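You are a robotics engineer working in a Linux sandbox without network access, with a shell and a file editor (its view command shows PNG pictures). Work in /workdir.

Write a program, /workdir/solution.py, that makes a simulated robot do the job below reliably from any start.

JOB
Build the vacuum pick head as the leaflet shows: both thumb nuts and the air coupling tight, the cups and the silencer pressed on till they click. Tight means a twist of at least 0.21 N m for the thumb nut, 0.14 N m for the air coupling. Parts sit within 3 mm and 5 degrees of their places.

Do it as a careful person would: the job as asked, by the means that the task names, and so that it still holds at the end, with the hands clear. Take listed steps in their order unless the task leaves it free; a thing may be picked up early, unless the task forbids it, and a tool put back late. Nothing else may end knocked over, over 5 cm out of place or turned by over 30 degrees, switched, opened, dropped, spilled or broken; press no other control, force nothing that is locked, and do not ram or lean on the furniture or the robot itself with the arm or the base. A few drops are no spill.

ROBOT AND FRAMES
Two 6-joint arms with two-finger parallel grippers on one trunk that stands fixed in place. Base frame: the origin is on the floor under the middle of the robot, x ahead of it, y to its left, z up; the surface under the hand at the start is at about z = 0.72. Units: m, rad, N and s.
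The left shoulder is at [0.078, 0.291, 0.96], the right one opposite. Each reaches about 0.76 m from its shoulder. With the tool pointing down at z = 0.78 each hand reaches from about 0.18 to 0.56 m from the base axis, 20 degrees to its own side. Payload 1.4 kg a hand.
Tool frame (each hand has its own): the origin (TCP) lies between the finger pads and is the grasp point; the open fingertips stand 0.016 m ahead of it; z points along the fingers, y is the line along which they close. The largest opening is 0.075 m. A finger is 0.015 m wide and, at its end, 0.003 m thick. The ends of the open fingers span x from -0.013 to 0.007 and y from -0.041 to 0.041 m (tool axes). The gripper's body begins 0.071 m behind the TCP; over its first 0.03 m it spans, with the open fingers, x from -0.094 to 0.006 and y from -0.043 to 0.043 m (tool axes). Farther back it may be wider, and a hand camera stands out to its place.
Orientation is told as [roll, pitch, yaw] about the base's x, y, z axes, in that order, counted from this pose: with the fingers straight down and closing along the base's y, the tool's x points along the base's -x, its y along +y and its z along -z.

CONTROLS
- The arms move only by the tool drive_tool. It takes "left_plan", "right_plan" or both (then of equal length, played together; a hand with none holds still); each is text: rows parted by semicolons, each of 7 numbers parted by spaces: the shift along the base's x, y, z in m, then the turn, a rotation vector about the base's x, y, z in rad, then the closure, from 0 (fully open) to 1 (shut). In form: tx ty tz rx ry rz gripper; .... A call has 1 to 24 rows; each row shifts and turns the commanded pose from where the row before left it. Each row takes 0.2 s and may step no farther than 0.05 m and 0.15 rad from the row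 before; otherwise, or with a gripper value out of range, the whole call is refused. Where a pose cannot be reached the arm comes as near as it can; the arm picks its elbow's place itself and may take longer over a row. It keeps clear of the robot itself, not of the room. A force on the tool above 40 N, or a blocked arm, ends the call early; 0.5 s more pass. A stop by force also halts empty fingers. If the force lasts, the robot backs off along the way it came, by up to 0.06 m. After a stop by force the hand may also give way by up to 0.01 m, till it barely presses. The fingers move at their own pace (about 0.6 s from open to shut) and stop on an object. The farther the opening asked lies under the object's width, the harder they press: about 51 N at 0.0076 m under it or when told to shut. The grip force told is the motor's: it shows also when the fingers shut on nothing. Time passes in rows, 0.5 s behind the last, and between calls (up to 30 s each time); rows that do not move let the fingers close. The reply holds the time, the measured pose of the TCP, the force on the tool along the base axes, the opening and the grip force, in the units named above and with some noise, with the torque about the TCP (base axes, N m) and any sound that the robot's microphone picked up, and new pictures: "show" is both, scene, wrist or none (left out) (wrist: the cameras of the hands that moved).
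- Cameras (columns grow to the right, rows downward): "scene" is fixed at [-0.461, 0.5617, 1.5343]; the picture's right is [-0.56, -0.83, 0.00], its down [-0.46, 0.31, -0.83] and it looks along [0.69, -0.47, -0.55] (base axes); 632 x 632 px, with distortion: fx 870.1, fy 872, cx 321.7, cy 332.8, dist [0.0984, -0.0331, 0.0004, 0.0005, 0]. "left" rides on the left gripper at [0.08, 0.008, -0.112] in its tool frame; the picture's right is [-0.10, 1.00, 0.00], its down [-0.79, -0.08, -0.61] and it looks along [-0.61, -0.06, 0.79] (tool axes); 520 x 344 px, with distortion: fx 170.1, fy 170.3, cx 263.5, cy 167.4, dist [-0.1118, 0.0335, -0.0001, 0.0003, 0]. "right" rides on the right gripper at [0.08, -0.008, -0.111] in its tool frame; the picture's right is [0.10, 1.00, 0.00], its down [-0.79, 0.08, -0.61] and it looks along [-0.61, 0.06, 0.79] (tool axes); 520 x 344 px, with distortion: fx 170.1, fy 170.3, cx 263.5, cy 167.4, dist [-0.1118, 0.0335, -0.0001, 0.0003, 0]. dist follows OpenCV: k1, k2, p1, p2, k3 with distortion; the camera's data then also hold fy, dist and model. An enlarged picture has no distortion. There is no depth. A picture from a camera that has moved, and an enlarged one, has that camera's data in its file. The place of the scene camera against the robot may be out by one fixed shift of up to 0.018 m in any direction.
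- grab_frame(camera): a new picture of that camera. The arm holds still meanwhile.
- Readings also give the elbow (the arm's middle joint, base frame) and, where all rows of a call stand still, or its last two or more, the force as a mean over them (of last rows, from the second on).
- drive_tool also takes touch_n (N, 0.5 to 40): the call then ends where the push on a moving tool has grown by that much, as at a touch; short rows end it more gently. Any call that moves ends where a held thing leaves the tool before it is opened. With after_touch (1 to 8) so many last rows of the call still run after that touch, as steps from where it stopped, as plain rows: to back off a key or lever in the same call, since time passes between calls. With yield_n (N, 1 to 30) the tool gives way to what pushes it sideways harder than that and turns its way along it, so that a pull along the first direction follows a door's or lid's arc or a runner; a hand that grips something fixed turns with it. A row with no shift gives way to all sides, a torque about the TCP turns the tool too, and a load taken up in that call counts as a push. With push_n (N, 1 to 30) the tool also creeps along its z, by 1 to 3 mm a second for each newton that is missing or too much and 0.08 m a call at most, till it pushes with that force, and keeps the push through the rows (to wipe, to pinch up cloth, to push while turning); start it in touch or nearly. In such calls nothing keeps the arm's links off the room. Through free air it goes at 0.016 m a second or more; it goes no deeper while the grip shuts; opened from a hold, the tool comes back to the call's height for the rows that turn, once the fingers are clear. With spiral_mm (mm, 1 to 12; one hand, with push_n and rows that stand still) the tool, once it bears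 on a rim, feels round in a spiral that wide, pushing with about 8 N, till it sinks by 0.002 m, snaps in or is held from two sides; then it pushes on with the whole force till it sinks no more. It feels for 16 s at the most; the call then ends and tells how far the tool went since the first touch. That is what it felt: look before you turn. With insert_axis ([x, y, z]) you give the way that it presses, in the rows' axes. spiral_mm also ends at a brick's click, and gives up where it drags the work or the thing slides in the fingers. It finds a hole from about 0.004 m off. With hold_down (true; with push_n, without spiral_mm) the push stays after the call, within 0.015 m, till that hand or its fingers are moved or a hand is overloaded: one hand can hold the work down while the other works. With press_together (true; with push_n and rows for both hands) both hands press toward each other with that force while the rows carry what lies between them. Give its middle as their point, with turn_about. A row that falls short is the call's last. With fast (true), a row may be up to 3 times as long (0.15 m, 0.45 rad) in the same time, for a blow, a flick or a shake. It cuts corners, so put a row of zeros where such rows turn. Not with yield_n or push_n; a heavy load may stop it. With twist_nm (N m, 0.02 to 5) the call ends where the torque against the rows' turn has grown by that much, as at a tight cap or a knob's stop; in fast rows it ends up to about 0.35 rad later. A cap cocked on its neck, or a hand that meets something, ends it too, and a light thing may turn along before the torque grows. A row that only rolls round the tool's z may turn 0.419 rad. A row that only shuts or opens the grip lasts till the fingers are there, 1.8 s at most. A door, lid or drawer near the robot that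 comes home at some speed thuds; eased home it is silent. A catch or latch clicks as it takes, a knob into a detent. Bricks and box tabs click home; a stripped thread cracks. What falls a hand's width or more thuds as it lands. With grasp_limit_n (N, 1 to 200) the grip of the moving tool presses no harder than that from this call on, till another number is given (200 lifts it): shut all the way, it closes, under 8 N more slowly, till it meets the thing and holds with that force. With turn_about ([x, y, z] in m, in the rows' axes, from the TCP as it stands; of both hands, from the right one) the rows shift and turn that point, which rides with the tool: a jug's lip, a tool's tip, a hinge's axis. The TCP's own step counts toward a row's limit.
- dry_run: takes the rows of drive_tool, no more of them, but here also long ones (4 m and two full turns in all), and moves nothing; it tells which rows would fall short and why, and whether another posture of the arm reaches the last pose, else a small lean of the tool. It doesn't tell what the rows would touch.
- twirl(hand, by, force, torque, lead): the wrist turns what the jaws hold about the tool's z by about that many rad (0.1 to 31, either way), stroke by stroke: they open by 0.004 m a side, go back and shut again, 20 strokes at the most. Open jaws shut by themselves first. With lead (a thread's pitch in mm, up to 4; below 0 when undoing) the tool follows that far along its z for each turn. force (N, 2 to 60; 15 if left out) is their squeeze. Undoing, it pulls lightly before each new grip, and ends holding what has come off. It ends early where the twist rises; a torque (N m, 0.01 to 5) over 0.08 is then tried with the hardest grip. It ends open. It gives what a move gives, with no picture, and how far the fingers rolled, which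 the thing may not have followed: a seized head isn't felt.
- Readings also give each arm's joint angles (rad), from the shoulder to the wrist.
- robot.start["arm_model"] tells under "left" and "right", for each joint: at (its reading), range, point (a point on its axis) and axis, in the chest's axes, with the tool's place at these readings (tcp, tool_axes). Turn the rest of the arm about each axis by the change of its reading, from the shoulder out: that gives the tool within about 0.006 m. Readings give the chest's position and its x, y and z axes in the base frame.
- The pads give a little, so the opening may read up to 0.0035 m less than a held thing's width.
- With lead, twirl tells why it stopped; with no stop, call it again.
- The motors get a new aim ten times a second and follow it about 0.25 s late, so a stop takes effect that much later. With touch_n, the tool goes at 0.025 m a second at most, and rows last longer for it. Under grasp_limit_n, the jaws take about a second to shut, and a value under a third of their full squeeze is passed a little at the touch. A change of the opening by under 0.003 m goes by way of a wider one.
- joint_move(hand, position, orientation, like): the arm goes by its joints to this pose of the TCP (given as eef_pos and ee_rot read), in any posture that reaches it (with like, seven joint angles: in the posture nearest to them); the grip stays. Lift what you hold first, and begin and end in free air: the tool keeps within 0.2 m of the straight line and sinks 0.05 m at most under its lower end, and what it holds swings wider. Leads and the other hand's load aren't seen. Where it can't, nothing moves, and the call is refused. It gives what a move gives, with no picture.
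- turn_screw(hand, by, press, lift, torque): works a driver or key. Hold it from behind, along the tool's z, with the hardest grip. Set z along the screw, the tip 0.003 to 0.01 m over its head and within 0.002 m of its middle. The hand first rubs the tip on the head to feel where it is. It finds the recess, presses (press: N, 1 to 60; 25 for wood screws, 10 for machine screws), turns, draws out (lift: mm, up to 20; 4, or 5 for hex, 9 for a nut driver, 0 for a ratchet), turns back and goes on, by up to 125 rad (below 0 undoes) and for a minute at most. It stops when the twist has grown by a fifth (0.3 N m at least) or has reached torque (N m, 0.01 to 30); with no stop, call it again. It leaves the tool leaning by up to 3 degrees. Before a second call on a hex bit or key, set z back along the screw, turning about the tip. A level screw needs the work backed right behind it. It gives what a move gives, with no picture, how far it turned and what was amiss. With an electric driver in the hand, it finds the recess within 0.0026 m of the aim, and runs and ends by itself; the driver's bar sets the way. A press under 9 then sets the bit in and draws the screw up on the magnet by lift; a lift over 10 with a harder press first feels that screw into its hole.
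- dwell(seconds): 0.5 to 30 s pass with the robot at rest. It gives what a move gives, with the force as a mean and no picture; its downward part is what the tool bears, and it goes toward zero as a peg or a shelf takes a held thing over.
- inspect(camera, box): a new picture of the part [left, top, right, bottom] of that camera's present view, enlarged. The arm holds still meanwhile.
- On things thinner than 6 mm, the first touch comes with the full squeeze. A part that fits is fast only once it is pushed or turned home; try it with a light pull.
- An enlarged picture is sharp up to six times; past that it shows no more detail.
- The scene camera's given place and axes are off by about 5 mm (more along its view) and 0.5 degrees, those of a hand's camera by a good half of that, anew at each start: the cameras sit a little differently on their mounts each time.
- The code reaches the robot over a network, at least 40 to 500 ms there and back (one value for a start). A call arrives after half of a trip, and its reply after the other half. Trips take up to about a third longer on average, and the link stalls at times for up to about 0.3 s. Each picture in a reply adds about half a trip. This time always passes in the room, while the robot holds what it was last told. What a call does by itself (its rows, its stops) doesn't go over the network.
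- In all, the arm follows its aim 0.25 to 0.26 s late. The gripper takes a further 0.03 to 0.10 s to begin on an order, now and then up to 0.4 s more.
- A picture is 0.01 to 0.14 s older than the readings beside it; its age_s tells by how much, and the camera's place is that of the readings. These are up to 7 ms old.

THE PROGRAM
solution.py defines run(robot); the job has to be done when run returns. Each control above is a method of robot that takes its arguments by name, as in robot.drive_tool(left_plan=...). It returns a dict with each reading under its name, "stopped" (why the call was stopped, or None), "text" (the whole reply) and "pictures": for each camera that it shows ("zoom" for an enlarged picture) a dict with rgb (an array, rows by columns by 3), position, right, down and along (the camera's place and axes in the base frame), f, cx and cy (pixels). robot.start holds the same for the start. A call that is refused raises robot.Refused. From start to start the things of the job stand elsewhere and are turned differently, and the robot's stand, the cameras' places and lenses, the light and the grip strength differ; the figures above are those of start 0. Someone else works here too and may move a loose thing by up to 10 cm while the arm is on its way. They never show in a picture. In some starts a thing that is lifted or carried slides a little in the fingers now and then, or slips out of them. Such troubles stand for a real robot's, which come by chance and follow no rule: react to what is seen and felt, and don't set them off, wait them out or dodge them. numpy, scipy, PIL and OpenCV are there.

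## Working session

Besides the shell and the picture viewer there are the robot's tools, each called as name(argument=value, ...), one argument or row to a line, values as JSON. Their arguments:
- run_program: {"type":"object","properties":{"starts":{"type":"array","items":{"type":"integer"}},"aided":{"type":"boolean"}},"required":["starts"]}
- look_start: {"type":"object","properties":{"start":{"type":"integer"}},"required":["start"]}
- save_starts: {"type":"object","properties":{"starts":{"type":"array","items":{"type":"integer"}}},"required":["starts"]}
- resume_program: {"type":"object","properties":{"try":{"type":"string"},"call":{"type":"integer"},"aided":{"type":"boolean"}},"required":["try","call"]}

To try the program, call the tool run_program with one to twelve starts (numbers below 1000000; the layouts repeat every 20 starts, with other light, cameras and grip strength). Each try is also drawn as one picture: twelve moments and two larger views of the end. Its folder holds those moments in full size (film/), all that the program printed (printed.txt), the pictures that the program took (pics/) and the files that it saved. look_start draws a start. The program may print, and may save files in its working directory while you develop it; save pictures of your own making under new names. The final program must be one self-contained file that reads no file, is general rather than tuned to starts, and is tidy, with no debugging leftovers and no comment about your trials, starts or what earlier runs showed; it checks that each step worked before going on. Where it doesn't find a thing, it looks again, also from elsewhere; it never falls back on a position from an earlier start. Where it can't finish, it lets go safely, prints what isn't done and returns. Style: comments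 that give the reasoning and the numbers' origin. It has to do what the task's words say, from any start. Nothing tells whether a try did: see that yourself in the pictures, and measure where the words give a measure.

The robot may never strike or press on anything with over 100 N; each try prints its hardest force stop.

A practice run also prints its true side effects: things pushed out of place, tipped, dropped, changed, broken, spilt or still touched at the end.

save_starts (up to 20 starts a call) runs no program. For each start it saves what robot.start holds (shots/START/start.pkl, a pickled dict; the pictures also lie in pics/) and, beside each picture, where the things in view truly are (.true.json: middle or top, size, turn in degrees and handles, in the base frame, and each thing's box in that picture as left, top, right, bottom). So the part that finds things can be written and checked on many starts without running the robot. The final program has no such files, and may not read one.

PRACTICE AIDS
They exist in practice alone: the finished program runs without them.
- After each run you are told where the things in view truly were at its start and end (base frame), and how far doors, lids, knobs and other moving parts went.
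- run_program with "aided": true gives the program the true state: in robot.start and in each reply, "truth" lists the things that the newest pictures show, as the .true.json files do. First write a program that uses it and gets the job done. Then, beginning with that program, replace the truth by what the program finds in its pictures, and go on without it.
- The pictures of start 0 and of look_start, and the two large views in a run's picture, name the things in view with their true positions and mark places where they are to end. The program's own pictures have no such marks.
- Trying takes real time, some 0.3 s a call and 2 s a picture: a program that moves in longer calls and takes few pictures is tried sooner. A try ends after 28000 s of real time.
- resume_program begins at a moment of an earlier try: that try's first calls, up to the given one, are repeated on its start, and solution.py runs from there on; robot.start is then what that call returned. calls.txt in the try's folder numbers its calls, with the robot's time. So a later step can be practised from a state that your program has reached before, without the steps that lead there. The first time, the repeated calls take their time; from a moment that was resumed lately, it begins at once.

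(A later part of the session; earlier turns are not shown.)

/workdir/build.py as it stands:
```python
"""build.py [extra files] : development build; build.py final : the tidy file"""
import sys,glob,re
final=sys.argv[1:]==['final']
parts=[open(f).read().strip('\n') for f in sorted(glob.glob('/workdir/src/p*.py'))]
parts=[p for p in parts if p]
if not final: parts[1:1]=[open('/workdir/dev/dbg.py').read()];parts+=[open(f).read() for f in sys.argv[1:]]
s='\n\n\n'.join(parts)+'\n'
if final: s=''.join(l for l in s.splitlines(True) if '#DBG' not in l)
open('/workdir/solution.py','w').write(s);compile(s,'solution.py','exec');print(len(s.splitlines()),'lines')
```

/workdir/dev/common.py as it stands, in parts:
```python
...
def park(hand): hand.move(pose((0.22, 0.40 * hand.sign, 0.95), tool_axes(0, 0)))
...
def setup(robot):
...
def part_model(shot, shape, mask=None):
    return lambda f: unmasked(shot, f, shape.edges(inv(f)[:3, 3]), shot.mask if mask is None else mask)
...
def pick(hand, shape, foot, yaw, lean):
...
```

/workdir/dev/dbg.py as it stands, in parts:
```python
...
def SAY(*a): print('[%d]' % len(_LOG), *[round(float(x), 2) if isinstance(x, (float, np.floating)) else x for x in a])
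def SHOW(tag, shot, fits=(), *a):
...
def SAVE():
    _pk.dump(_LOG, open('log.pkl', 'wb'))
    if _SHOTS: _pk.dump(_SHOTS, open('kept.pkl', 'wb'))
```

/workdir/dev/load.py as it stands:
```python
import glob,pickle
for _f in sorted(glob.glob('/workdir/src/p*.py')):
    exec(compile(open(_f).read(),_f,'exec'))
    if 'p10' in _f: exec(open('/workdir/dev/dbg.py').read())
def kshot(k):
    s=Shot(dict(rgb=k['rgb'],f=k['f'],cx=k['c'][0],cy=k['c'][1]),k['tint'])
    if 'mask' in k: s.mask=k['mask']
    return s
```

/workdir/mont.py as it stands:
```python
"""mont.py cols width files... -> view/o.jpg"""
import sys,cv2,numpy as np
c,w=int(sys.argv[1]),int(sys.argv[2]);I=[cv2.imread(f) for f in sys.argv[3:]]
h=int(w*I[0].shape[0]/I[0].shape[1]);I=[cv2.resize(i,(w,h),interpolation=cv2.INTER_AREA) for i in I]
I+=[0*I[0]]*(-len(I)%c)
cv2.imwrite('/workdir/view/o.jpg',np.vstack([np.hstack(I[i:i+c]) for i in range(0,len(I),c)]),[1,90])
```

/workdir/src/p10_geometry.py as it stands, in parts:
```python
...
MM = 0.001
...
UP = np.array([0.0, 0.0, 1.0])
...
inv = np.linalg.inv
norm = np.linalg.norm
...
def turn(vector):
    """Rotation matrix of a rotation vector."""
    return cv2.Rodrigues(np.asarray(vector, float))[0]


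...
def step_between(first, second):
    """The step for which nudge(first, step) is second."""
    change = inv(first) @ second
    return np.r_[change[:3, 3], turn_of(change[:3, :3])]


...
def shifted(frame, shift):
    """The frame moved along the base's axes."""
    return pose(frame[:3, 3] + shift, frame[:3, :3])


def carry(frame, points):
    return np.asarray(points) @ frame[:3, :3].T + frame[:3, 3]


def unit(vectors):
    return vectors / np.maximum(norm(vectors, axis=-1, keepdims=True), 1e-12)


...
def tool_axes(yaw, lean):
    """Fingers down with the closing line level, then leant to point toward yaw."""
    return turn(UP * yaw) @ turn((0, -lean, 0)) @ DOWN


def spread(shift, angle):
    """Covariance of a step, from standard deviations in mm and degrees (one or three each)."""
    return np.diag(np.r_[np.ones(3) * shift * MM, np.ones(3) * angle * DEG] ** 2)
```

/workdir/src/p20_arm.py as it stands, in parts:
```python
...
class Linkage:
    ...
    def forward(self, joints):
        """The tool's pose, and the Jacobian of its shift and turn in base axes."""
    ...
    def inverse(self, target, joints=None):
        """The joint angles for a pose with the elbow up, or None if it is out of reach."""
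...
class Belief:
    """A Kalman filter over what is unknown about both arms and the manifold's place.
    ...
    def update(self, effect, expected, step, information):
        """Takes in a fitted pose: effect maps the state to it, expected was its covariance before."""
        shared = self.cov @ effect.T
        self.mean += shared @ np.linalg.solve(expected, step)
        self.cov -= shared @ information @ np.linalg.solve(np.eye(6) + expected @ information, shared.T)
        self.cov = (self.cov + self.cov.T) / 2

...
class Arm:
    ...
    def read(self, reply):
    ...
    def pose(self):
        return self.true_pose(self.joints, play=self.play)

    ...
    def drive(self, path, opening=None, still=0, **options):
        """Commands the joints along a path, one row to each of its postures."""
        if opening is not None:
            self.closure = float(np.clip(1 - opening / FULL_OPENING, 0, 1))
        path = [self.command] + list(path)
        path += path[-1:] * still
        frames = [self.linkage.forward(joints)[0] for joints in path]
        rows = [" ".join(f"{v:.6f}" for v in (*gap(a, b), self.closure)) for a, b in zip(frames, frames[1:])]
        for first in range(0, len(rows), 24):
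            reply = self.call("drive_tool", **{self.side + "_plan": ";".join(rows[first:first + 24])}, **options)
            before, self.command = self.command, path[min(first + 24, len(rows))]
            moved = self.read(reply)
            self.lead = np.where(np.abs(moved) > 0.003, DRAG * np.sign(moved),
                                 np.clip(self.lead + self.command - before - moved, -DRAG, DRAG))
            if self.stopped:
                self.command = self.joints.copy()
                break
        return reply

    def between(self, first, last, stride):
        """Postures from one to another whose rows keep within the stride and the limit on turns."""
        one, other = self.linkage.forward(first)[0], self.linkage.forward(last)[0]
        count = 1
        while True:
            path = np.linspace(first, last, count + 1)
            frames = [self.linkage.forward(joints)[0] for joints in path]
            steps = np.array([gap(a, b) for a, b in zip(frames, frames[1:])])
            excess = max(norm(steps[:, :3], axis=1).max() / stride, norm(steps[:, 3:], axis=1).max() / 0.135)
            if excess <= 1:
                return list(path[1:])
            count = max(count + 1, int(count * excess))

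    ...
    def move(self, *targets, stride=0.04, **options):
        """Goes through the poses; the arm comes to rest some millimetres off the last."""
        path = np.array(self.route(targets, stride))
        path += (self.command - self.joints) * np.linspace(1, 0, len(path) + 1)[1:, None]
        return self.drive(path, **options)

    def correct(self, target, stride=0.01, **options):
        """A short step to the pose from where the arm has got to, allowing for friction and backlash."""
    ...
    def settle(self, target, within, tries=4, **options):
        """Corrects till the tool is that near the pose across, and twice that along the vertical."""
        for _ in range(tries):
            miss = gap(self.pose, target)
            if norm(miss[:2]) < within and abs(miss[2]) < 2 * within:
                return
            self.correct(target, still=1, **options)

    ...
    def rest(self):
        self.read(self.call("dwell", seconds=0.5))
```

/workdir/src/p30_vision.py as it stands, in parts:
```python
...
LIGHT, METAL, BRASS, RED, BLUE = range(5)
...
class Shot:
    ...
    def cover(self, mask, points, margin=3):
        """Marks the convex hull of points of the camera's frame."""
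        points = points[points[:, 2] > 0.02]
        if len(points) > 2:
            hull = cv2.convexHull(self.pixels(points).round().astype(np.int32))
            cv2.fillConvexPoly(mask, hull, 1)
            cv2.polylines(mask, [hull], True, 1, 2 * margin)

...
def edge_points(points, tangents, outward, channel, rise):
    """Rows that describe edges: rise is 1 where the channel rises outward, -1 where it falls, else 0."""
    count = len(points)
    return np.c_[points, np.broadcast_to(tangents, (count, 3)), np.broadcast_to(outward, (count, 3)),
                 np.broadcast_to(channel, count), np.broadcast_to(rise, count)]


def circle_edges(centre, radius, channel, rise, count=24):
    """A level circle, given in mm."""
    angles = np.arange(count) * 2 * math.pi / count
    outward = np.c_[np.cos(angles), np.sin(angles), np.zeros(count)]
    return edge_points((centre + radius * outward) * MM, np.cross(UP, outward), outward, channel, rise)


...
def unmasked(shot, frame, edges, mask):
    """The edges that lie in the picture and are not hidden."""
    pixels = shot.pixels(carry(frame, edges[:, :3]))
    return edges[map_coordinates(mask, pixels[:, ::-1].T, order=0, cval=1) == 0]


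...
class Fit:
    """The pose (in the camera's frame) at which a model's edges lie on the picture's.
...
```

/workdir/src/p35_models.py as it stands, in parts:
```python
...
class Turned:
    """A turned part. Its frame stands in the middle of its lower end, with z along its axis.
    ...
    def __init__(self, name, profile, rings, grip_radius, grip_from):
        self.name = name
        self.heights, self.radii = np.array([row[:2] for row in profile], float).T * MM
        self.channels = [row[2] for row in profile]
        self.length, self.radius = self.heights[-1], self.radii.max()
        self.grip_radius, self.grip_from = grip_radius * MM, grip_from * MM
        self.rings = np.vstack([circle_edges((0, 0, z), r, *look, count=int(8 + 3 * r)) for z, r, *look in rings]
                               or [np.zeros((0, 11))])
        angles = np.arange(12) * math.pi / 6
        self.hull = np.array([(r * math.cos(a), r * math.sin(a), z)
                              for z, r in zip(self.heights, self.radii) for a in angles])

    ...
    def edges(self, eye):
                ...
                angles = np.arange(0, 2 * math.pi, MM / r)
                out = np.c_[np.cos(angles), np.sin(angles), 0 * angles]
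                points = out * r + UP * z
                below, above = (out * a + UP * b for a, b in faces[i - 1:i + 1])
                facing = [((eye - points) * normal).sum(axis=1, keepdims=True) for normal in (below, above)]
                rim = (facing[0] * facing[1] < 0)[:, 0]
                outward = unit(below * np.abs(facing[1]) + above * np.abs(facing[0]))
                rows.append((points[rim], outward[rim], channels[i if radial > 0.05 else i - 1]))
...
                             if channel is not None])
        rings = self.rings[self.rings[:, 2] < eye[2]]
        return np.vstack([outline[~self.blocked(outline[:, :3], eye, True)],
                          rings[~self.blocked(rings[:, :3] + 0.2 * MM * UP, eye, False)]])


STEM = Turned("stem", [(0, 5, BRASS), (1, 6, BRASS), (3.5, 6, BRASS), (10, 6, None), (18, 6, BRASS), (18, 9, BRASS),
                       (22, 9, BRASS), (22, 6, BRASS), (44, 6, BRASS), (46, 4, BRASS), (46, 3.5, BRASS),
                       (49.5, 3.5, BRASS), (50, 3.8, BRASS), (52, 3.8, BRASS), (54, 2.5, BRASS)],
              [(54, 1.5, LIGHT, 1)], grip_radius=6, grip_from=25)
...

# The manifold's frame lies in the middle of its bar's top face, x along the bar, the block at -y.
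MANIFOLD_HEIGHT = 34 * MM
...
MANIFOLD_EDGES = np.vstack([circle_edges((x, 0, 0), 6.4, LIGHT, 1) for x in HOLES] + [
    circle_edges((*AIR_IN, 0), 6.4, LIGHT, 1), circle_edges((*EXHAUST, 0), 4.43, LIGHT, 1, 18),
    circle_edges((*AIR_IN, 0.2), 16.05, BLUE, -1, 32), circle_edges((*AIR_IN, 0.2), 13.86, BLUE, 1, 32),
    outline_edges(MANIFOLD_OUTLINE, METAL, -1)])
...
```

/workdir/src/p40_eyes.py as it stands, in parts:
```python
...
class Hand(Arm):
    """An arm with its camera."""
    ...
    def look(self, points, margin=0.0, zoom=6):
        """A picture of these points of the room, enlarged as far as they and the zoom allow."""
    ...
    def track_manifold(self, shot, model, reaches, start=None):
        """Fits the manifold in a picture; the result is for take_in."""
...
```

View /workdir/view/o.jpg

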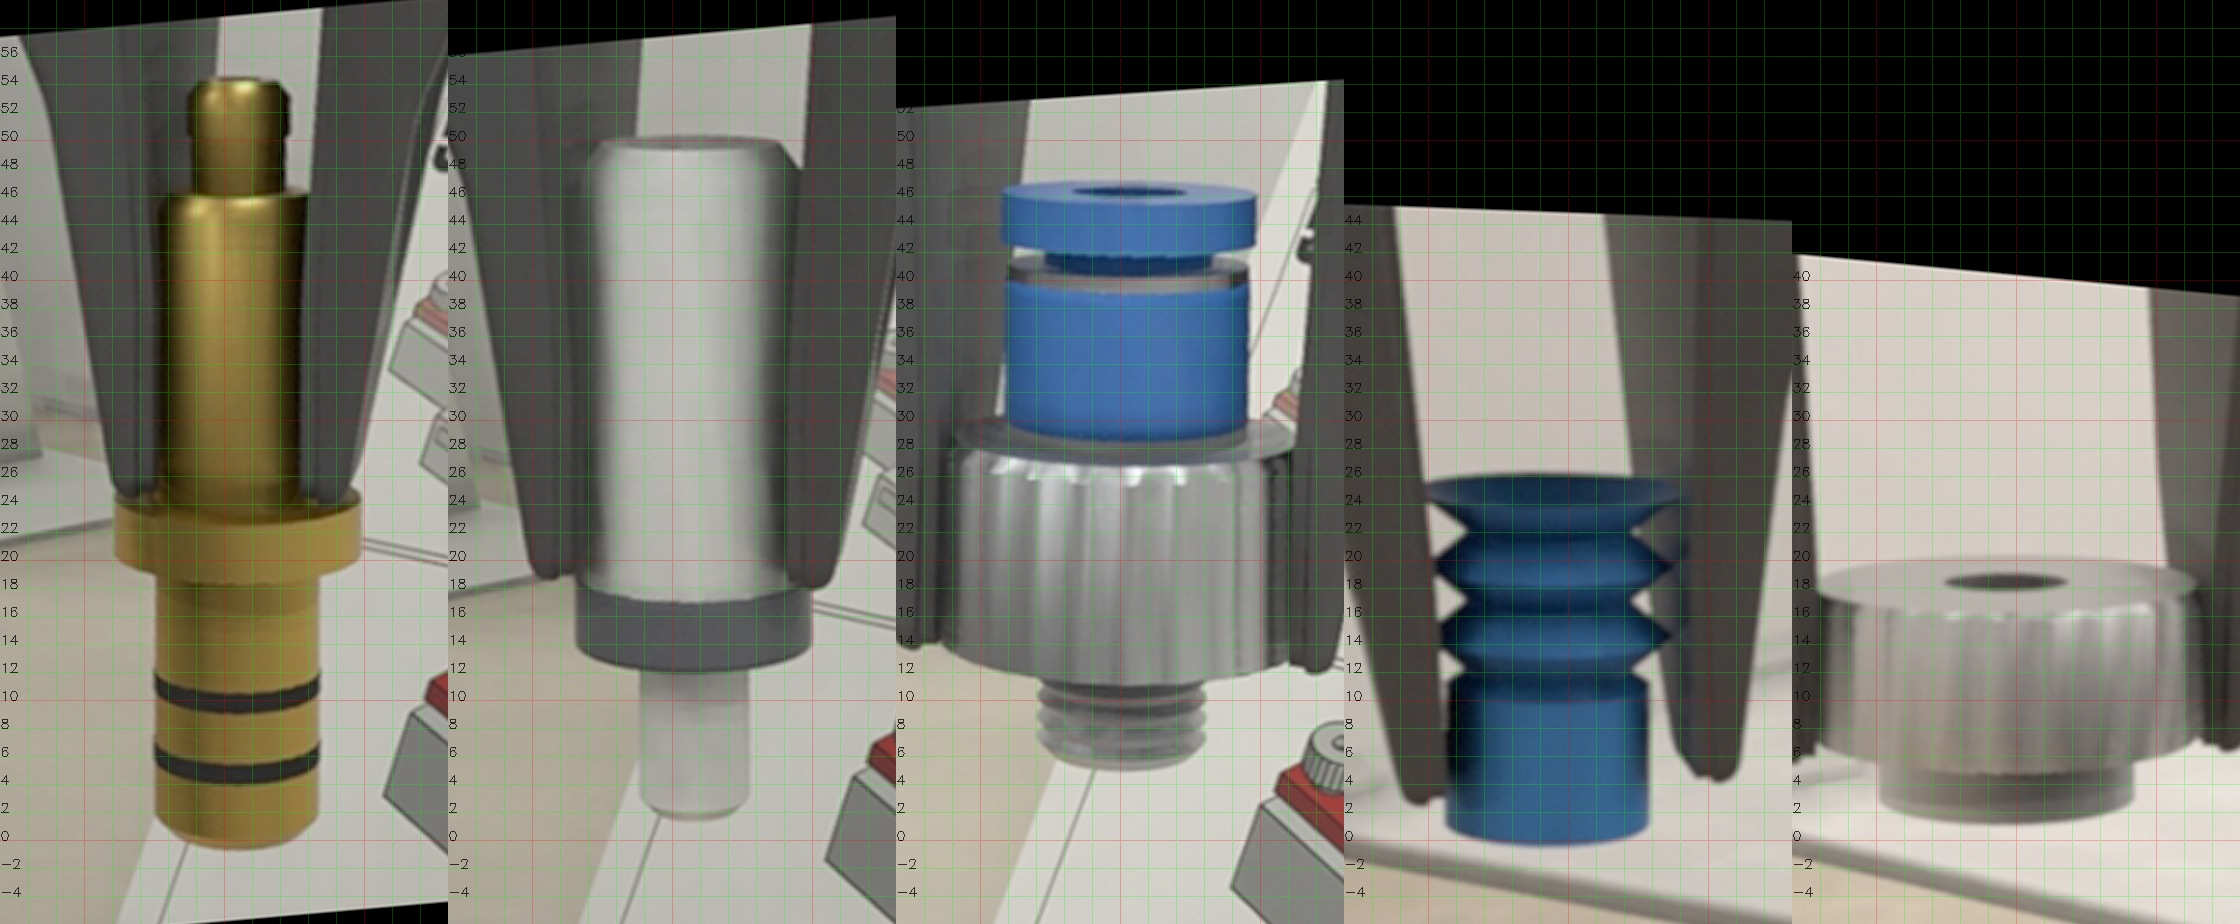

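```bash
cd /workdir && python3 - <<'E'
import re
p='/workdir/src/p35_models.py';s=open(p).read()
a=s.index('STEM = Turned');b=s.index("# The manifold's frame")
s=s[:a]+'''STEM = Turned("stem", [(0, 4.4, BRASS), (1.5, 5.9, BRASS), (4.5, 5.9, BRASS), (12, 5.9, None), (20, 5.9, BRASS),
                       (20, 9, BRASS), (24, 9, BRASS), (24, 5.5, BRASS), (44.8, 5.5, BRASS), (46, 4.3, BRASS),
                       (46, 3.3, BRASS), (50, 3.3, BRASS), (50, 3.65, BRASS), (52.7, 3.65, BRASS), (54, 2.5, BRASS)],
              [(54, 1.5, LIGHT, 1)], grip_radius=5.5, grip_from=26.5)
CUP = Turned("cup", [(0, 7.4, BLUE), (10, 7.4, BLUE), (11, 6.2, BLUE), (13.5, 8.8, BLUE), (16, 6.2, BLUE),
                     (18.5, 8.8, BLUE), (21, 6.2, BLUE), (24, 10, BLUE)],
             [(20.5, 2, BLUE, 1)], grip_radius=9, grip_from=4)
NUT = Turned("nut", [(0, 9.3, None), (4, 9.3, None), (4, 13.7, None), (14.2, 13.7, None), (15, 13.2, None)],
             [(15, 4.4, LIGHT, 0), (15, 13.2, LIGHT, 0)], grip_radius=14, grip_from=4)
COUPLING = Turned("coupling", [(0, 6, None), (8, 6, None), (8, 12.8, LIGHT), (21, 12.8, LIGHT), (22, 12, None),
                               (22, 8.6, None), (23, 8.6, None), (33.5, 8.6, BLUE), (34.5, 8.6, None), (34.5, 6, None),
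                               (36.2, 6, None), (36.2, 9, BLUE), (40, 9, BLUE)],
                  [(40, 4, BLUE, 0)], grip_radius=13, grip_from=11)
SILENCER = Turned("silencer", [(0, 3, None), (1, 3.9, None), (12, 3.9, None), (12, 8.5, LIGHT), (17, 8.5, LIGHT),
                               (17, 8, None), (46.3, 8, LIGHT), (48, 6.5, LIGHT)],
                  [(17.2, 8, LIGHT, -1)], grip_radius=8, grip_from=20)

'''+s[b:]
s=s.replace('''        outline = np.vstack([edge_points(points, unit(np.cross(outward, eye - points)), outward, channel,
                                         0 if channel == LIGHT else -1) for points, outward, channel in rows
                             if channel is not None])''','''        outline = np.vstack([NO_EDGES] + [
            edge_points(points, unit(np.cross(outward, eye - points)), outward, channel, 0 if channel == LIGHT else -1)
            for points, outward, channel in rows if channel is not None])''')
s=s.replace('''        self.rings = np.vstack([circle_edges((0, 0, z), r, *look, count=int(8 + 3 * r)) for z, r, *look in rings]
                               or [np.zeros((0, 11))])''','''        self.rings = np.vstack([circle_edges((0, 0, z), r, *look, count=int(8 + 5 * r)) for z, r, *look in rings])''')
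open(p,'w').write(s)
p='/workdir/src/p30_vision.py';s=open(p).read()
s=s.replace('''def circle_edges''','''NO_EDGES = np.zeros((0, 11))


def circle_edges''')
open(p,'w').write(s)
E
cat > /tmp/m.py <<'E'
exec(open('/workdir/dev/load.py').read());exec(open('/workdir/dev/common.py').read())
import os;os.chdir('/tmp');os.system('rm -f v0*.jpg')
SH={s.name:s for s in(STEM,CUP,NUT,COUPLING,SILENCER)}
K=[k for r in('008','009') for k in pickle.load(open(f'/workdir/runs/{r}_start0/kept.pkl','rb')) if k['tag']!='side' and k['f']>700]
for i,k in enumerate(K):
    s=kshot(k);sh=SH[k['shape']];g=k['guess']@pose((0,0,.004 if sh is COUPLING else 0))
    if sh is NUT and k['tag']=='held': g=g@pose((0,0,.003))
    f=Fit(s,g,spread((3,3,3),(.3,.3,.1)),part_model(s,sh),(16,12,8,5,3,2,2))
    SHOW('%02d'%i+k['tag']+sh.name,s,[f],(k['camera']@f.frame)[:3,3]*1e3,step_between(g,f.frame)*np.r_[[1e3]*3,[57]*3],np.sqrt(np.diag(f.cov))[:3]*1e3)
E
python3 /tmp/m.py; python3 mont.py 3 620 /tmp/v0*.jpg
```

```text
[0] 00partstem 69/0.58 [312.47 263.97 731.68] [-0.97  0.32 -0.32  0.34  0.06  0.  ] [0.33 0.08 0.64]
[0] 01heldstem 42/0.66 [316.14 263.2  804.5 ] [-2.74  0.03  4.21 -0.37  0.28  0.  ] [0.27 0.07 0.59]
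[0] 02partsilencer 101/0.70 [457.95 231.21 732.87] [0.21 0.07 0.87 0.28 0.24 0.  ] [0.17 0.07 0.39]
[0] 03heldsilencer 33/0.67 [454.94 231.99 797.42] [-0.83  0.4   3.59  0.    0.05 -0.  ] [0.18 0.12 0.39]
[0] 04partcoupling 106/0.85 [469.45 278.7  735.3 ] [-0.55 -0.09 -0.7  -0.07  0.17  0.  ] [0.14 0.08 0.37]
[0] 05heldcoupling 78/0.80 [465.3  279.26 792.69] [ 0.03 -0.05  0.79 -0.39  0.38  0.  ] [0.12 0.1  0.23]
[0] 06partcup 86/0.98 [ 379.05 -235.79  732.88] [-0.2  -0.02  0.88 -0.29  0.03 -0.  ] [0.16 0.05 0.33]
[0] 07heldcup 33/0.58 [ 381.36 -235.57  801.57] [-0.54  0.18  1.1  -0.    0.01 -0.  ] [0.26 0.07 0.36]
[0] 08partnut 89/0.86 [ 528.1  -234.27  731.36] [-0.66 -0.03 -0.64 -0.08  0.08 -0.  ] [0.28 0.07 0.31]
[0] 09heldnut 82/0.98 [ 528.67 -234.51  792.88] [-2.31  0.01 -0.94 -0.15  0.12  0.  ] [0.35 0.07 0.32]
```

View /workdir/view/o.jpg

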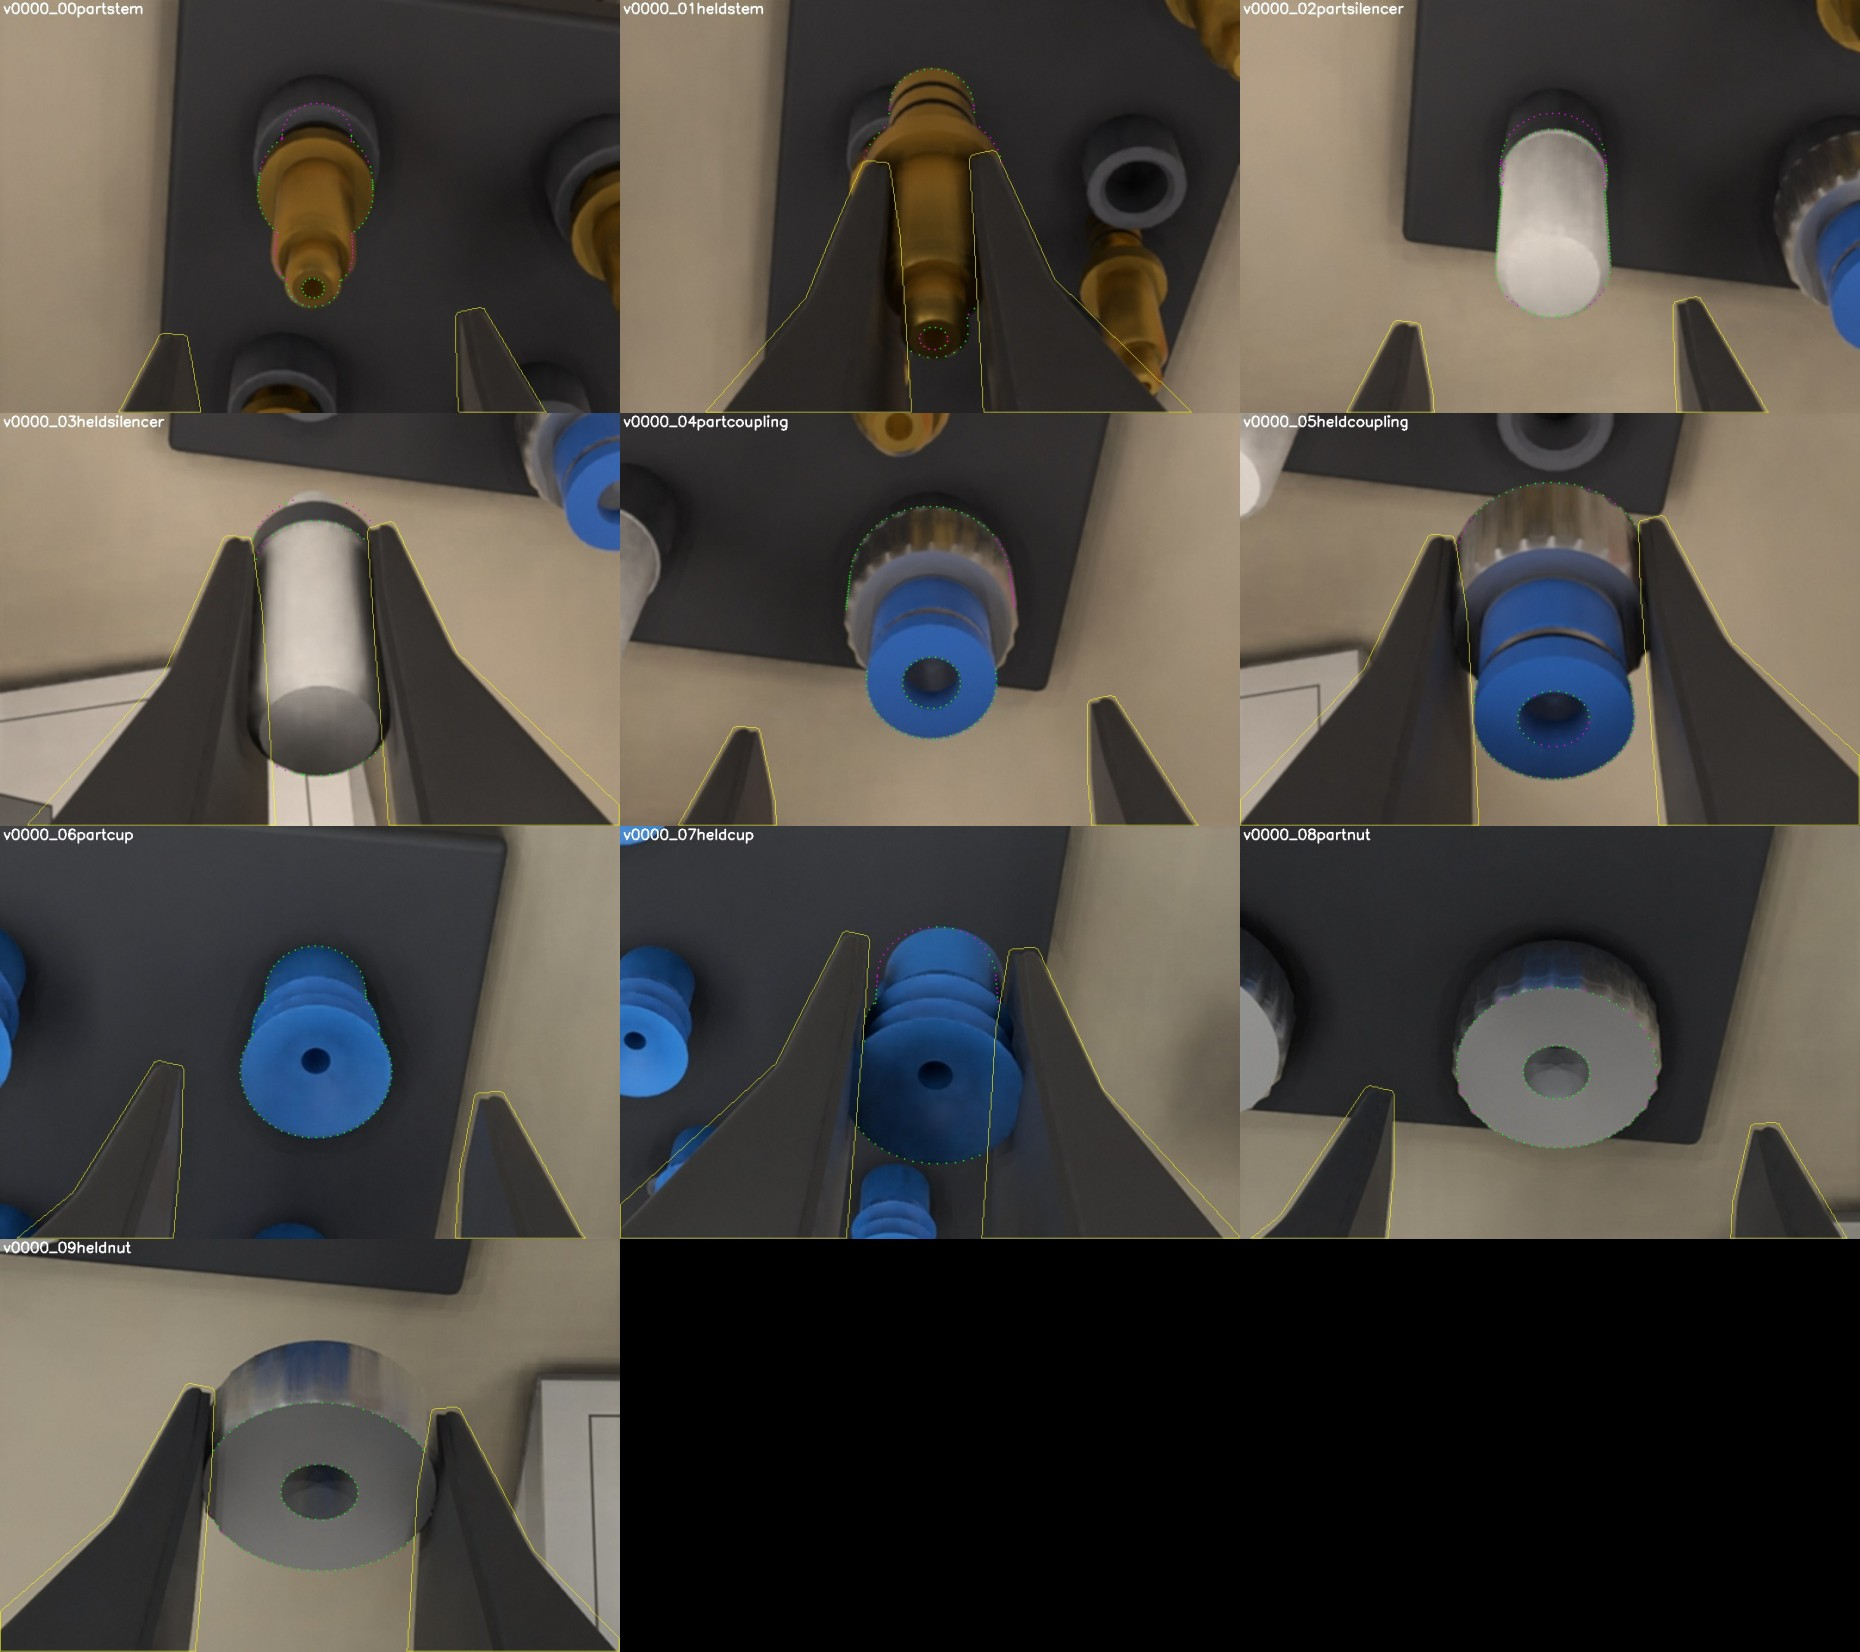

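```bash
cd /workdir && sed -i 's/(24, 5.5, BRASS), (44.8, 5.5, BRASS), (46, 4.3, BRASS)/(24, 5.8, BRASS), (44.6, 5.8, BRASS), (46, 4.3, BRASS)/' src/p35_models.py && cat >> dev/common.py <<'E'
def holding(H, foot, yaw, lean):
    R = tool_axes(yaw, lean); a = R @ H[:3, 2]; c = np.cross(a, UP)
    R = turn(unit(c) * math.atan2(norm(c), a[2])) @ R
    return pose(foot - R @ H[:3, 3], R)
PLACED = []
def see_both(hand, shape, H, tag='both'):
    F = hand.pose @ H; M = hand.belief.manifold
    shot = hand.look(F[:3, 3] + (0, 0, .01), .055, 4)
    mask = shot.mask.copy(); shot.cover(mask, carry(inv(hand.camera) @ F, shape.hull), 4)
    for s, P in PLACED: shot.cover(mask, carry(inv(hand.camera) @ M @ P, s.hull), 4)
    fit = hand.track_manifold(shot, lambda f: unmasked(shot, f, MANIFOLD_EDGES, mask), (8, 5, 3, 2, 2))
    if fit.share > .5: hand.belief.update(*fit.evidence)
    g = inv(hand.eye) @ H
    f2 = Fit(shot, g, spread((.7,.7,.4), 1), part_model(shot, shape), (6, 4, 3, 2, 2))
    SHOW(tag, shot, [fit, f2], fit.evidence[2] * 1e3, step_between(g, f2.frame)[:5] * (1e3, 1e3, 1e3, 57, 57))
    return hand.eye @ f2.frame
def where(hand, H, target): return ((hand.pose @ H)[:3, 3] - carry(hand.belief.manifold, target)) * 1e3
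def hover(hand, shape, H, target, yaw, lean, off=(0, 0, 0), gapz=.003):
    B = hand.belief
    at = lambda z: holding(H, carry(B.manifold, target) + UP * z + np.array(off) * MM, yaw, lean)
    hand.move(at(.06), at(.014)); hand.rest(); H = see_both(hand, shape, H)
    hand.correct(at(.007), still=1); hand.correct(at(gapz), still=1); hand.rest(); H = see_both(hand, shape, H)
    hand.settle(at(gapz), .0005)
    SAY('hover', where(hand, H, target), 'F', hand.force)
    return H
def cmd_shift(hand, shift, stride=.005, **k):
    T = shifted(hand.linkage.forward(hand.command)[0], shift)
    return hand.drive(hand.between(hand.command, hand.linkage.inverse(T, hand.command), stride), **k)
E
cat > dev/e6.py <<'E'
def run(robot):
    try:
        B, L, R = setup(robot)
        off = np.array([.0015, .005, 0])
        H = pick(L, STEM, np.r_[.314, .259, .732] + off, 0, 0)
        tg = np.array([0, -40, 0]) * MM
        H = hover(L, STEM, H, tg, -.6, 0)
        for i in range(6):
            cmd_shift(L, -UP * .006, still=3); SAY('press', where(L, H, tg), 'F', L.force, L.moment, (L.command - L.joints) * 1e3)
            if L.force[2] > 28: break
        see_both(L, STEM, H); SAY(where(L, H, tg))
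        L.move(shifted(L.pose, UP * .03))
        tg = np.array([-48, 0, 0]) * MM
        for o in ((0, 0, 0), (1, 0, 0), (0, 1.5, 0), (-2, 0, 0), (0, -2.5, 0)):
            H = hover(L, STEM, H, tg, -.6, 0, o)
            for i in range(3):
                cmd_shift(L, -UP * .009, still=2); SAY('in', where(L, H, tg), 'F', L.force, [t['centre'] for t in _TRUTH[0] if 'stem' in t['name'] and t['centre'][1] < .15])
            for i in range(2):
                cmd_shift(L, UP * .022, still=1); SAY('out', where(L, H, tg), 'F', L.force)
    finally: SAVE()
E
python3 build.py dev/common.py dev/e6.py
```

```text
868 lines
```

run_program(
  starts=[0],
  aided=true,
)

```text
start 0: the program crashed; ended at 104 s after 81 calls; force stops 0; side effects: stem is still touched; picture: runs/010_start0/film.png
truly, at the start (base frame, m): vacuum manifold middle [0.42, -0.013, 0.749], turned -92.0 degrees; brass stem middle [0.325, 0.308, 0.759], turned -103.0 degrees; brass stem middle [0.314, 0.259, 0.759], turned -103.0 degrees; brass stem middle [0.392, 0.293, 0.759], turned 161.0 degrees; brass stem middle [0.362, 0.248, 0.759], turned -103.0 degrees; brass stem middle [0.433, 0.273, 0.759], turned 150.0 degrees; brass stem middle [0.411, 0.236, 0.759], turned -103.0 degrees; keeper plate middle [0.294, -0.051, 0.74], turned -95.0 degrees; suction cup middle [0.377, -0.239, 0.744], turned -90.0 degrees; suction cup middle [0.377, -0.289, 0.744], turned -90.0 degrees; suction cup middle [0.427, -0.239, 0.744], turned -90.0 degrees; suction cup middle [0.427, -0.289, 0.744], turned -90.0 degrees; suction cup middle [0.477, -0.239, 0.744], turned -90.0 degrees; suction cup middle [0.47, -0.28, 0.744], turned -123.0 degrees; thumb nut middle [0.527, -0.239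, 0.739], turned -90.0 degrees; thumb nut middle [0.527, -0.289, 0.739], turned -90.0 degrees
truly, at the end (base frame, m): vacuum manifold middle [0.42, -0.013, 0.749], turned -92.0 degrees; brass stem middle [0.325, 0.308, 0.759], turned -103.0 degrees; brass stem middle [0.404, -0.01, 0.781], turned -138.0 degrees; brass stem middle [0.392, 0.293, 0.759], turned 161.0 degrees; brass stem middle [0.362, 0.248, 0.759], turned -103.0 degrees; brass stem middle [0.433, 0.273, 0.759], turned 150.0 degrees; brass stem middle [0.411, 0.236, 0.759], turned -103.0 degrees; keeper plate middle [0.294, -0.051, 0.74], turned -95.0 degrees; suction cup middle [0.377, -0.239, 0.744], turned -90.0 degrees; suction cup middle [0.377, -0.289, 0.744], turned -90.0 degrees; suction cup middle [0.427, -0.239, 0.744], turned -90.0 degrees; suction cup middle [0.427, -0.289, 0.744], turned -90.0 degrees; suction cup middle [0.477, -0.239, 0.744], turned -90.0 degrees; suction cup middle [0.47, -0.28, 0.744], turned -123.0 degrees; thumb nut middle [0.527, -0.239, 0.739], turned -90.0 degrees; thumb nut middle [0.527, -0.289, 0.739], turned -90.0 degrees
 -1.27  1.77  1.95] [0.52 0.22 0.35 0.33 0.13 0.22] [-5.44  0.29  0.14] [447.03  -9.08 -91.5 ]
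[52] part_stem 90/0.78 [-2.88  0.17 -0.41  0.24 -0.09  0.  ]
[53] part_stem 85/0.75 [-0.28  0.12 -0.14  0.27  0.1   0.  ]
[56] at grip [ 0.56 -0.45  1.31 -0.4  -4.45  3.32]
[57] settled [-0.32  0.1  -0.03  3.02  4.47 -0.7 ]
[58] gripped 10.6 50.7 [-0.34  0.39 -0.12  3.17  4.64 -5.81]
[59] force [-3.4  0.4 -0.9]
[62] held_stem 51/0.82 [ 0.3  -0.17 -0.21 -0.75  0.59 -0.  ]
[65] both 237/1.00 50/0.86 [ 0.4   0.71  0.34 -2.46 -2.24  0.02] [ 0.26  0.07 -0.1   0.24 -0.21]
[69] both 226/0.97 47/0.81 [ 0.87 -0.57  0.06 -0.52 -1.01 -3.51] [-0.01  0.06 -0.11  0.06  0.11]
[73] hover [-2.32  2.7  -0.12] F [-6.   5.3  0.1]
[74] press [-2.22  2.47 -1.12] F [-1.47  1.37  1.9 ] [ 0.01 -0.02  0.05] [ -0.94   8.49   4.15 -11.75  -3.84  -0.88]
[75] press [-2.28  2.39 -1.29] F [ 4.41 -3.56  4.95] [ 0.04 -0.01  0.  ] [ -1.15  18.83   7.58 -23.47  -2.99  -0.1 ]
[76] press [-2.13  2.31 -1.68] F [-0.15  0.15  6.63] [0.02 0.   0.02] [ -0.7   28.39  11.76 -35.21  -3.13  -0.65]
[77] press [-2.09  2.33 -1.88] F [ 1.09 -1.13  7.58] [0.04 0.01 0.03] [  0.04  35.95  20.29 -51.26  -3.12  -1.91]
[78] press [-2.12  2.3  -2.18] F [ 2.12 -1.56  9.97] [0.08 0.   0.  ] [ -0.24  44.02  27.46 -66.49  -3.11  -2.19]
[79] press [-2.16  2.29 -2.57] F [ 2.53 -1.91 12.31] [0.09 0.05 0.02] [ -0.98  52.43  33.56 -81.04  -3.13  -0.93]
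[80] both 237/1.00 49/0.84 [ 0.17 -0.17 -1.6  -1.32 -1.2   0.03] [ 0.06  0.06 -0.09  0.09 -0.  ]
[80] [-2.01  2.42 -1.34]
Traceback (most recent call last):
  File "solution.py", line 859, in run
    L.move(shifted(L.pose, UP * .03))
    ~~~~~~^^^^^^^^^^^^^^^^^^^^^^^^^^^
  File "solution.py", line 343, in move
    return self.drive(path, **options)
           ~~~~~~~~~~^^^^^^^^^^^^^^^^^
  File "solution.py", line 300, in drive
    reply = self.call("drive_tool", **{self.side + "_plan": ";".join(rows[first:first + 24])}, **options)
  File "solution.py", line 286, in call
    reply = getattr(self.robot, name)(**arguments)
Refused: row 1 steps farther than a row can; nothing moved
```

```bash
cd /workdir; cat > dev/steps.py <<'E'
import sys;exec(open('/workdir/dev/load.py').read())
L=pickle.load(open(sys.argv[1]+'/log.pkl','rb'));a,b=int(sys.argv[2]),int(sys.argv[3])
np.set_printoptions(precision=1,formatter={'float':lambda x:'%5.1f'%x})
for i in range(a-1,b):
    l=L[i];s=l['side']
    if l['name']=='inspect':continue
    nx=next((m for m in L[i+1:] if m['side']==s),None)
    if nx is None:break
    r=l['reply']
    print(i+1,s[0],l['name'][:5],'dc',(nx['cmd']-l['cmd'])*1e3,'dq',(nx['q']-l['q'])*1e3,'lead',(nx['cmd']-nx['q'])*1e3,'t %.1f'%r['clock'],np.array(r[s+'_eef_pos'])*1e3)
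E
python3 dev/steps.py runs/010_start0 53 75; python3 dev/steps.py runs/009_start0 111 116
```

```text
54 l drive dc [  6.0  16.3  28.5 -42.3   8.1   8.0] dq [  2.5  16.6  25.3 -38.0   1.4   9.5] lead [  6.9   5.1   5.8  -9.8   9.5   5.5] t 70.8 [311.5 260.3 805.9]
55 l drive dc [  3.5  70.4  33.1 -104.8   1.5  -6.9] dq [  8.3  71.1  32.8 -103.3   6.9   1.3] lead [  2.1   4.4   6.1 -11.2   4.1  -2.6] t 72.0 [310.6 259.4 779.6]
56 l drive dc [-13.4  17.1   5.8 -24.8 -12.9  -4.0] dq [-10.2  23.0   4.9 -25.3  -7.0  -8.2] lead [ -1.1  -1.4   7.0 -10.8  -1.8   1.5] t 73.1 [310.6 261.2 772.4]
57 l drive dc [  4.2 -17.0   1.0   2.1   0.0  11.4] dq [ -0.4  -8.8   4.5  -5.0  -2.4   4.6] lead [  3.5  -9.6   3.5  -3.7   0.6   8.3] t 74.2 [311.5 260.6 773.7]
58 l drive dc [  0.0   0.0   0.0   0.0   0.0   0.0] dq [  0.5  -0.3  -0.0   0.2  -0.1   5.5] lead [  3.0  -9.3   3.5  -3.8   0.7   2.8] t 75.5 [311.5 260.2 773.8]
59 l drive dc [  0.0 -71.7 -36.0 106.4   0.0   0.0] dq [  1.8 -74.4 -28.6 100.0   0.2   1.8] lead [  1.2  -6.6  -3.9   2.5   0.5   1.0] t 77.1 [312.3 259.6 799.9]
60 l drive dc [ -0.7 -99.8 -69.6 177.3   0.8  -1.6] dq [ -3.4 -105.1 -65.1 177.2  -0.6  -1.4] lead [  3.9  -1.3  -8.4   2.6   1.9   0.7] t 78.2 [310.0 260.7 843.2]
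61 l dwell dc [  0.0   0.0   0.0   0.0   0.0   0.0] dq [  1.3   0.3   0.5  -2.8   0.2  -0.7] lead [  2.6  -1.6  -8.8   5.4   1.7   1.5] t 79.4 [310.4 260.4 842.9]
63 l drive dc [592.5 843.5 -1286.3 425.3   9.4 -14.7] dq [596.2 843.5 -1310.7 444.0   7.1  -7.8] lead [ -1.1  -1.6  15.5 -13.3   3.9  -5.5] t 82.8 [404.6  -9.9 816.0]
64 l dwell dc [  0.0   0.0   0.0   0.0   0.0   0.0] dq [  0.1  -0.4   2.7  -0.3  -0.2   0.1] lead [ -1.2  -1.2  12.8 -13.0   4.1  -5.6] t 84.0 [404.1  -9.6 815.6]
66 l drive dc [-10.3  14.0  18.7 -29.8  -9.9  -9.8] dq [-10.0   3.2  40.8 -45.1  -4.9  -8.0] lead [ -1.6   9.6  -9.2   2.3  -1.0  -7.4] t 85.7 [406.4  -6.1 803.8]
67 l drive dc [ 12.1  13.9 -30.0  18.2   5.0  -1.7] dq [  7.2  21.0 -32.2  17.5   0.6  -6.8] lead [  3.4   2.6  -7.1   3.0   3.4  -2.2] t 86.8 [405.4  -9.1 801.9]
68 l dwell dc [  0.0   0.0   0.0   0.0   0.0   0.0] dq [ -0.0   0.8  -1.0   1.2  -0.1  -0.0] lead [  3.4   1.8  -6.1   1.8   3.5  -2.2] t 88.0 [405.3  -9.0 801.8]
70 l drive dc [  2.1 -23.4  29.2 -22.4  -4.0  11.0] dq [  5.0  -6.9  19.4 -15.6   0.2   5.0] lead [  0.5 -14.7   3.8  -5.0  -0.7   3.7] t 89.5 [403.3 -10.6 800.2]
71 l drive dc [-11.5  -5.7   1.3   5.2  -1.6  -1.0] dq [ -8.8 -12.5   9.8  -1.8  -4.7   3.3] lead [ -2.2  -7.9  -4.7   1.9   2.4  -0.5] t 90.6 [405.2  -8.1 803.7]
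72 l drive dc [  6.6  18.0 -17.7   4.0  11.7 -10.4] dq [  5.8   1.2 -11.3  -1.2   7.8  -5.2] lead [ -1.4   8.9 -11.1   7.1   6.3  -5.6] t 91.7 [406.8 -11.0 805.4]
73 l drive dc [ -0.7   5.3  12.6   3.2 -10.9   4.6] dq [ -1.9  11.2   6.9   8.0  -0.8  -0.9] lead [ -0.2   3.0  -5.4   2.2  -3.8  -0.1] t 92.8 [403.1  -6.8 799.4]
74 l drive dc [  0.0   6.0  12.3 -18.3  -0.0   0.0] dq [  0.7   0.6   2.7  -4.3   0.1   0.8] lead [ -0.9   8.5   4.2 -11.7  -3.8  -0.9] t 94.5 [403.0  -7.2 798.4]
75 l drive dc [  0.0   6.6  11.1 -17.7  -0.0   0.0] dq [  0.2  -3.7   7.7  -6.0  -0.8  -0.8] lead [ -1.2  18.8   7.6 -23.5  -3.0  -0.1] t 96.3 [402.8  -7.3 798.2]
111 r drive dc [ -6.4  23.4  20.1 -35.7  13.9   0.5] dq [ -3.9  24.2  22.3 -38.3  14.0   1.2] lead [ -0.7   2.5   4.9  -8.9   6.4   4.4] t 144.4 [372.2 -241.9 773.9]
112 r drive dc [ -0.6  44.5   2.0 -55.9 -14.9  -2.9] dq [ -0.8  44.1   7.3 -63.6  -7.3  -0.9] lead [ -0.4   2.9  -0.4  -1.1  -1.2   2.3] t 145.5 [375.7 -240.3 756.9]
113 r drive dc [ -0.2  16.1 -10.5 -11.3  -1.6  -0.1] dq [ -2.5  13.9  -8.9  -8.6  -3.5  -0.5] lead [  1.8   5.1  -2.0  -3.8   0.7   2.8] t 146.6 [378.6 -240.0 753.6]
114 r drive dc [  6.1   2.2  15.9  -2.8  10.0   0.9] dq [  4.2   7.2   8.1  -2.4   5.2   0.3] lead [  3.7   0.0   5.9  -4.2   5.6   3.5] t 147.7 [374.3 -240.3 750.2]
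115 r drive dc [  0.8 -15.9  -6.1  -0.3  -4.0   0.4] dq [  0.8  -3.4  -0.4  -1.6  -2.2   0.8] lead [  3.7 -12.5   0.2  -2.9   3.8   3.0] t 148.8 [375.4 -239.4 751.2]
116 r drive dc [  0.0   0.0   0.0   0.0   0.0   0.0] dq [  0.2  -1.5   0.7  -1.2   0.3   0.2] lead [  3.5 -11.1  -0.5  -1.7   3.5   2.8] t 150.1 [375.7 -239.3 751.5]
```

```bash
cd /workdir && python3 - <<'E'
p='/workdir/src/p20_arm.py';s=open(p).read()
old=s[s.index("        path = [self.command] + list(path)"):s.index("        frames = [self.linkage.forward(joints)[0] for joints in path]\n        rows")]
s=s.replace(old,'''        corners = [self.command] + list(path)
        path = corners[:1] + [joints for a, b in zip(corners, corners[1:]) for joints in self.between(a, b, 0.048)]
        path += path[-1:] * still
''')
s=s.replace('''        one, other = self.linkage.forward(first)[0], self.linkage.forward(last)[0]
''','')
open(p,'w').write(s)
E
cat > dev/e7.py <<'E'
def run(robot):
    try:
        B = Belief(); L, R = Hand(robot, 'left', B), Hand(robot, 'right', B)
        park(R)
        L.move(pose((.42, 0, .87), tool_axes(-.6, .1))); L.rest()
        q0 = L.command.copy()
        for d in [2] * 14 + [-2] * 22 + [2] * 16:
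            L.drive([L.command + d * 1e-3])
        rng = np.random.default_rng(0)
        for n in (1, 4, 12):
            for i in range(14):
                L.drive(np.linspace(L.command, q0 + rng.uniform(-.025, .025, 6), n + 1)[1:]); 
    finally: SAVE()
E
python3 build.py dev/common.py dev/e7.py
```

```text
861 lines
```

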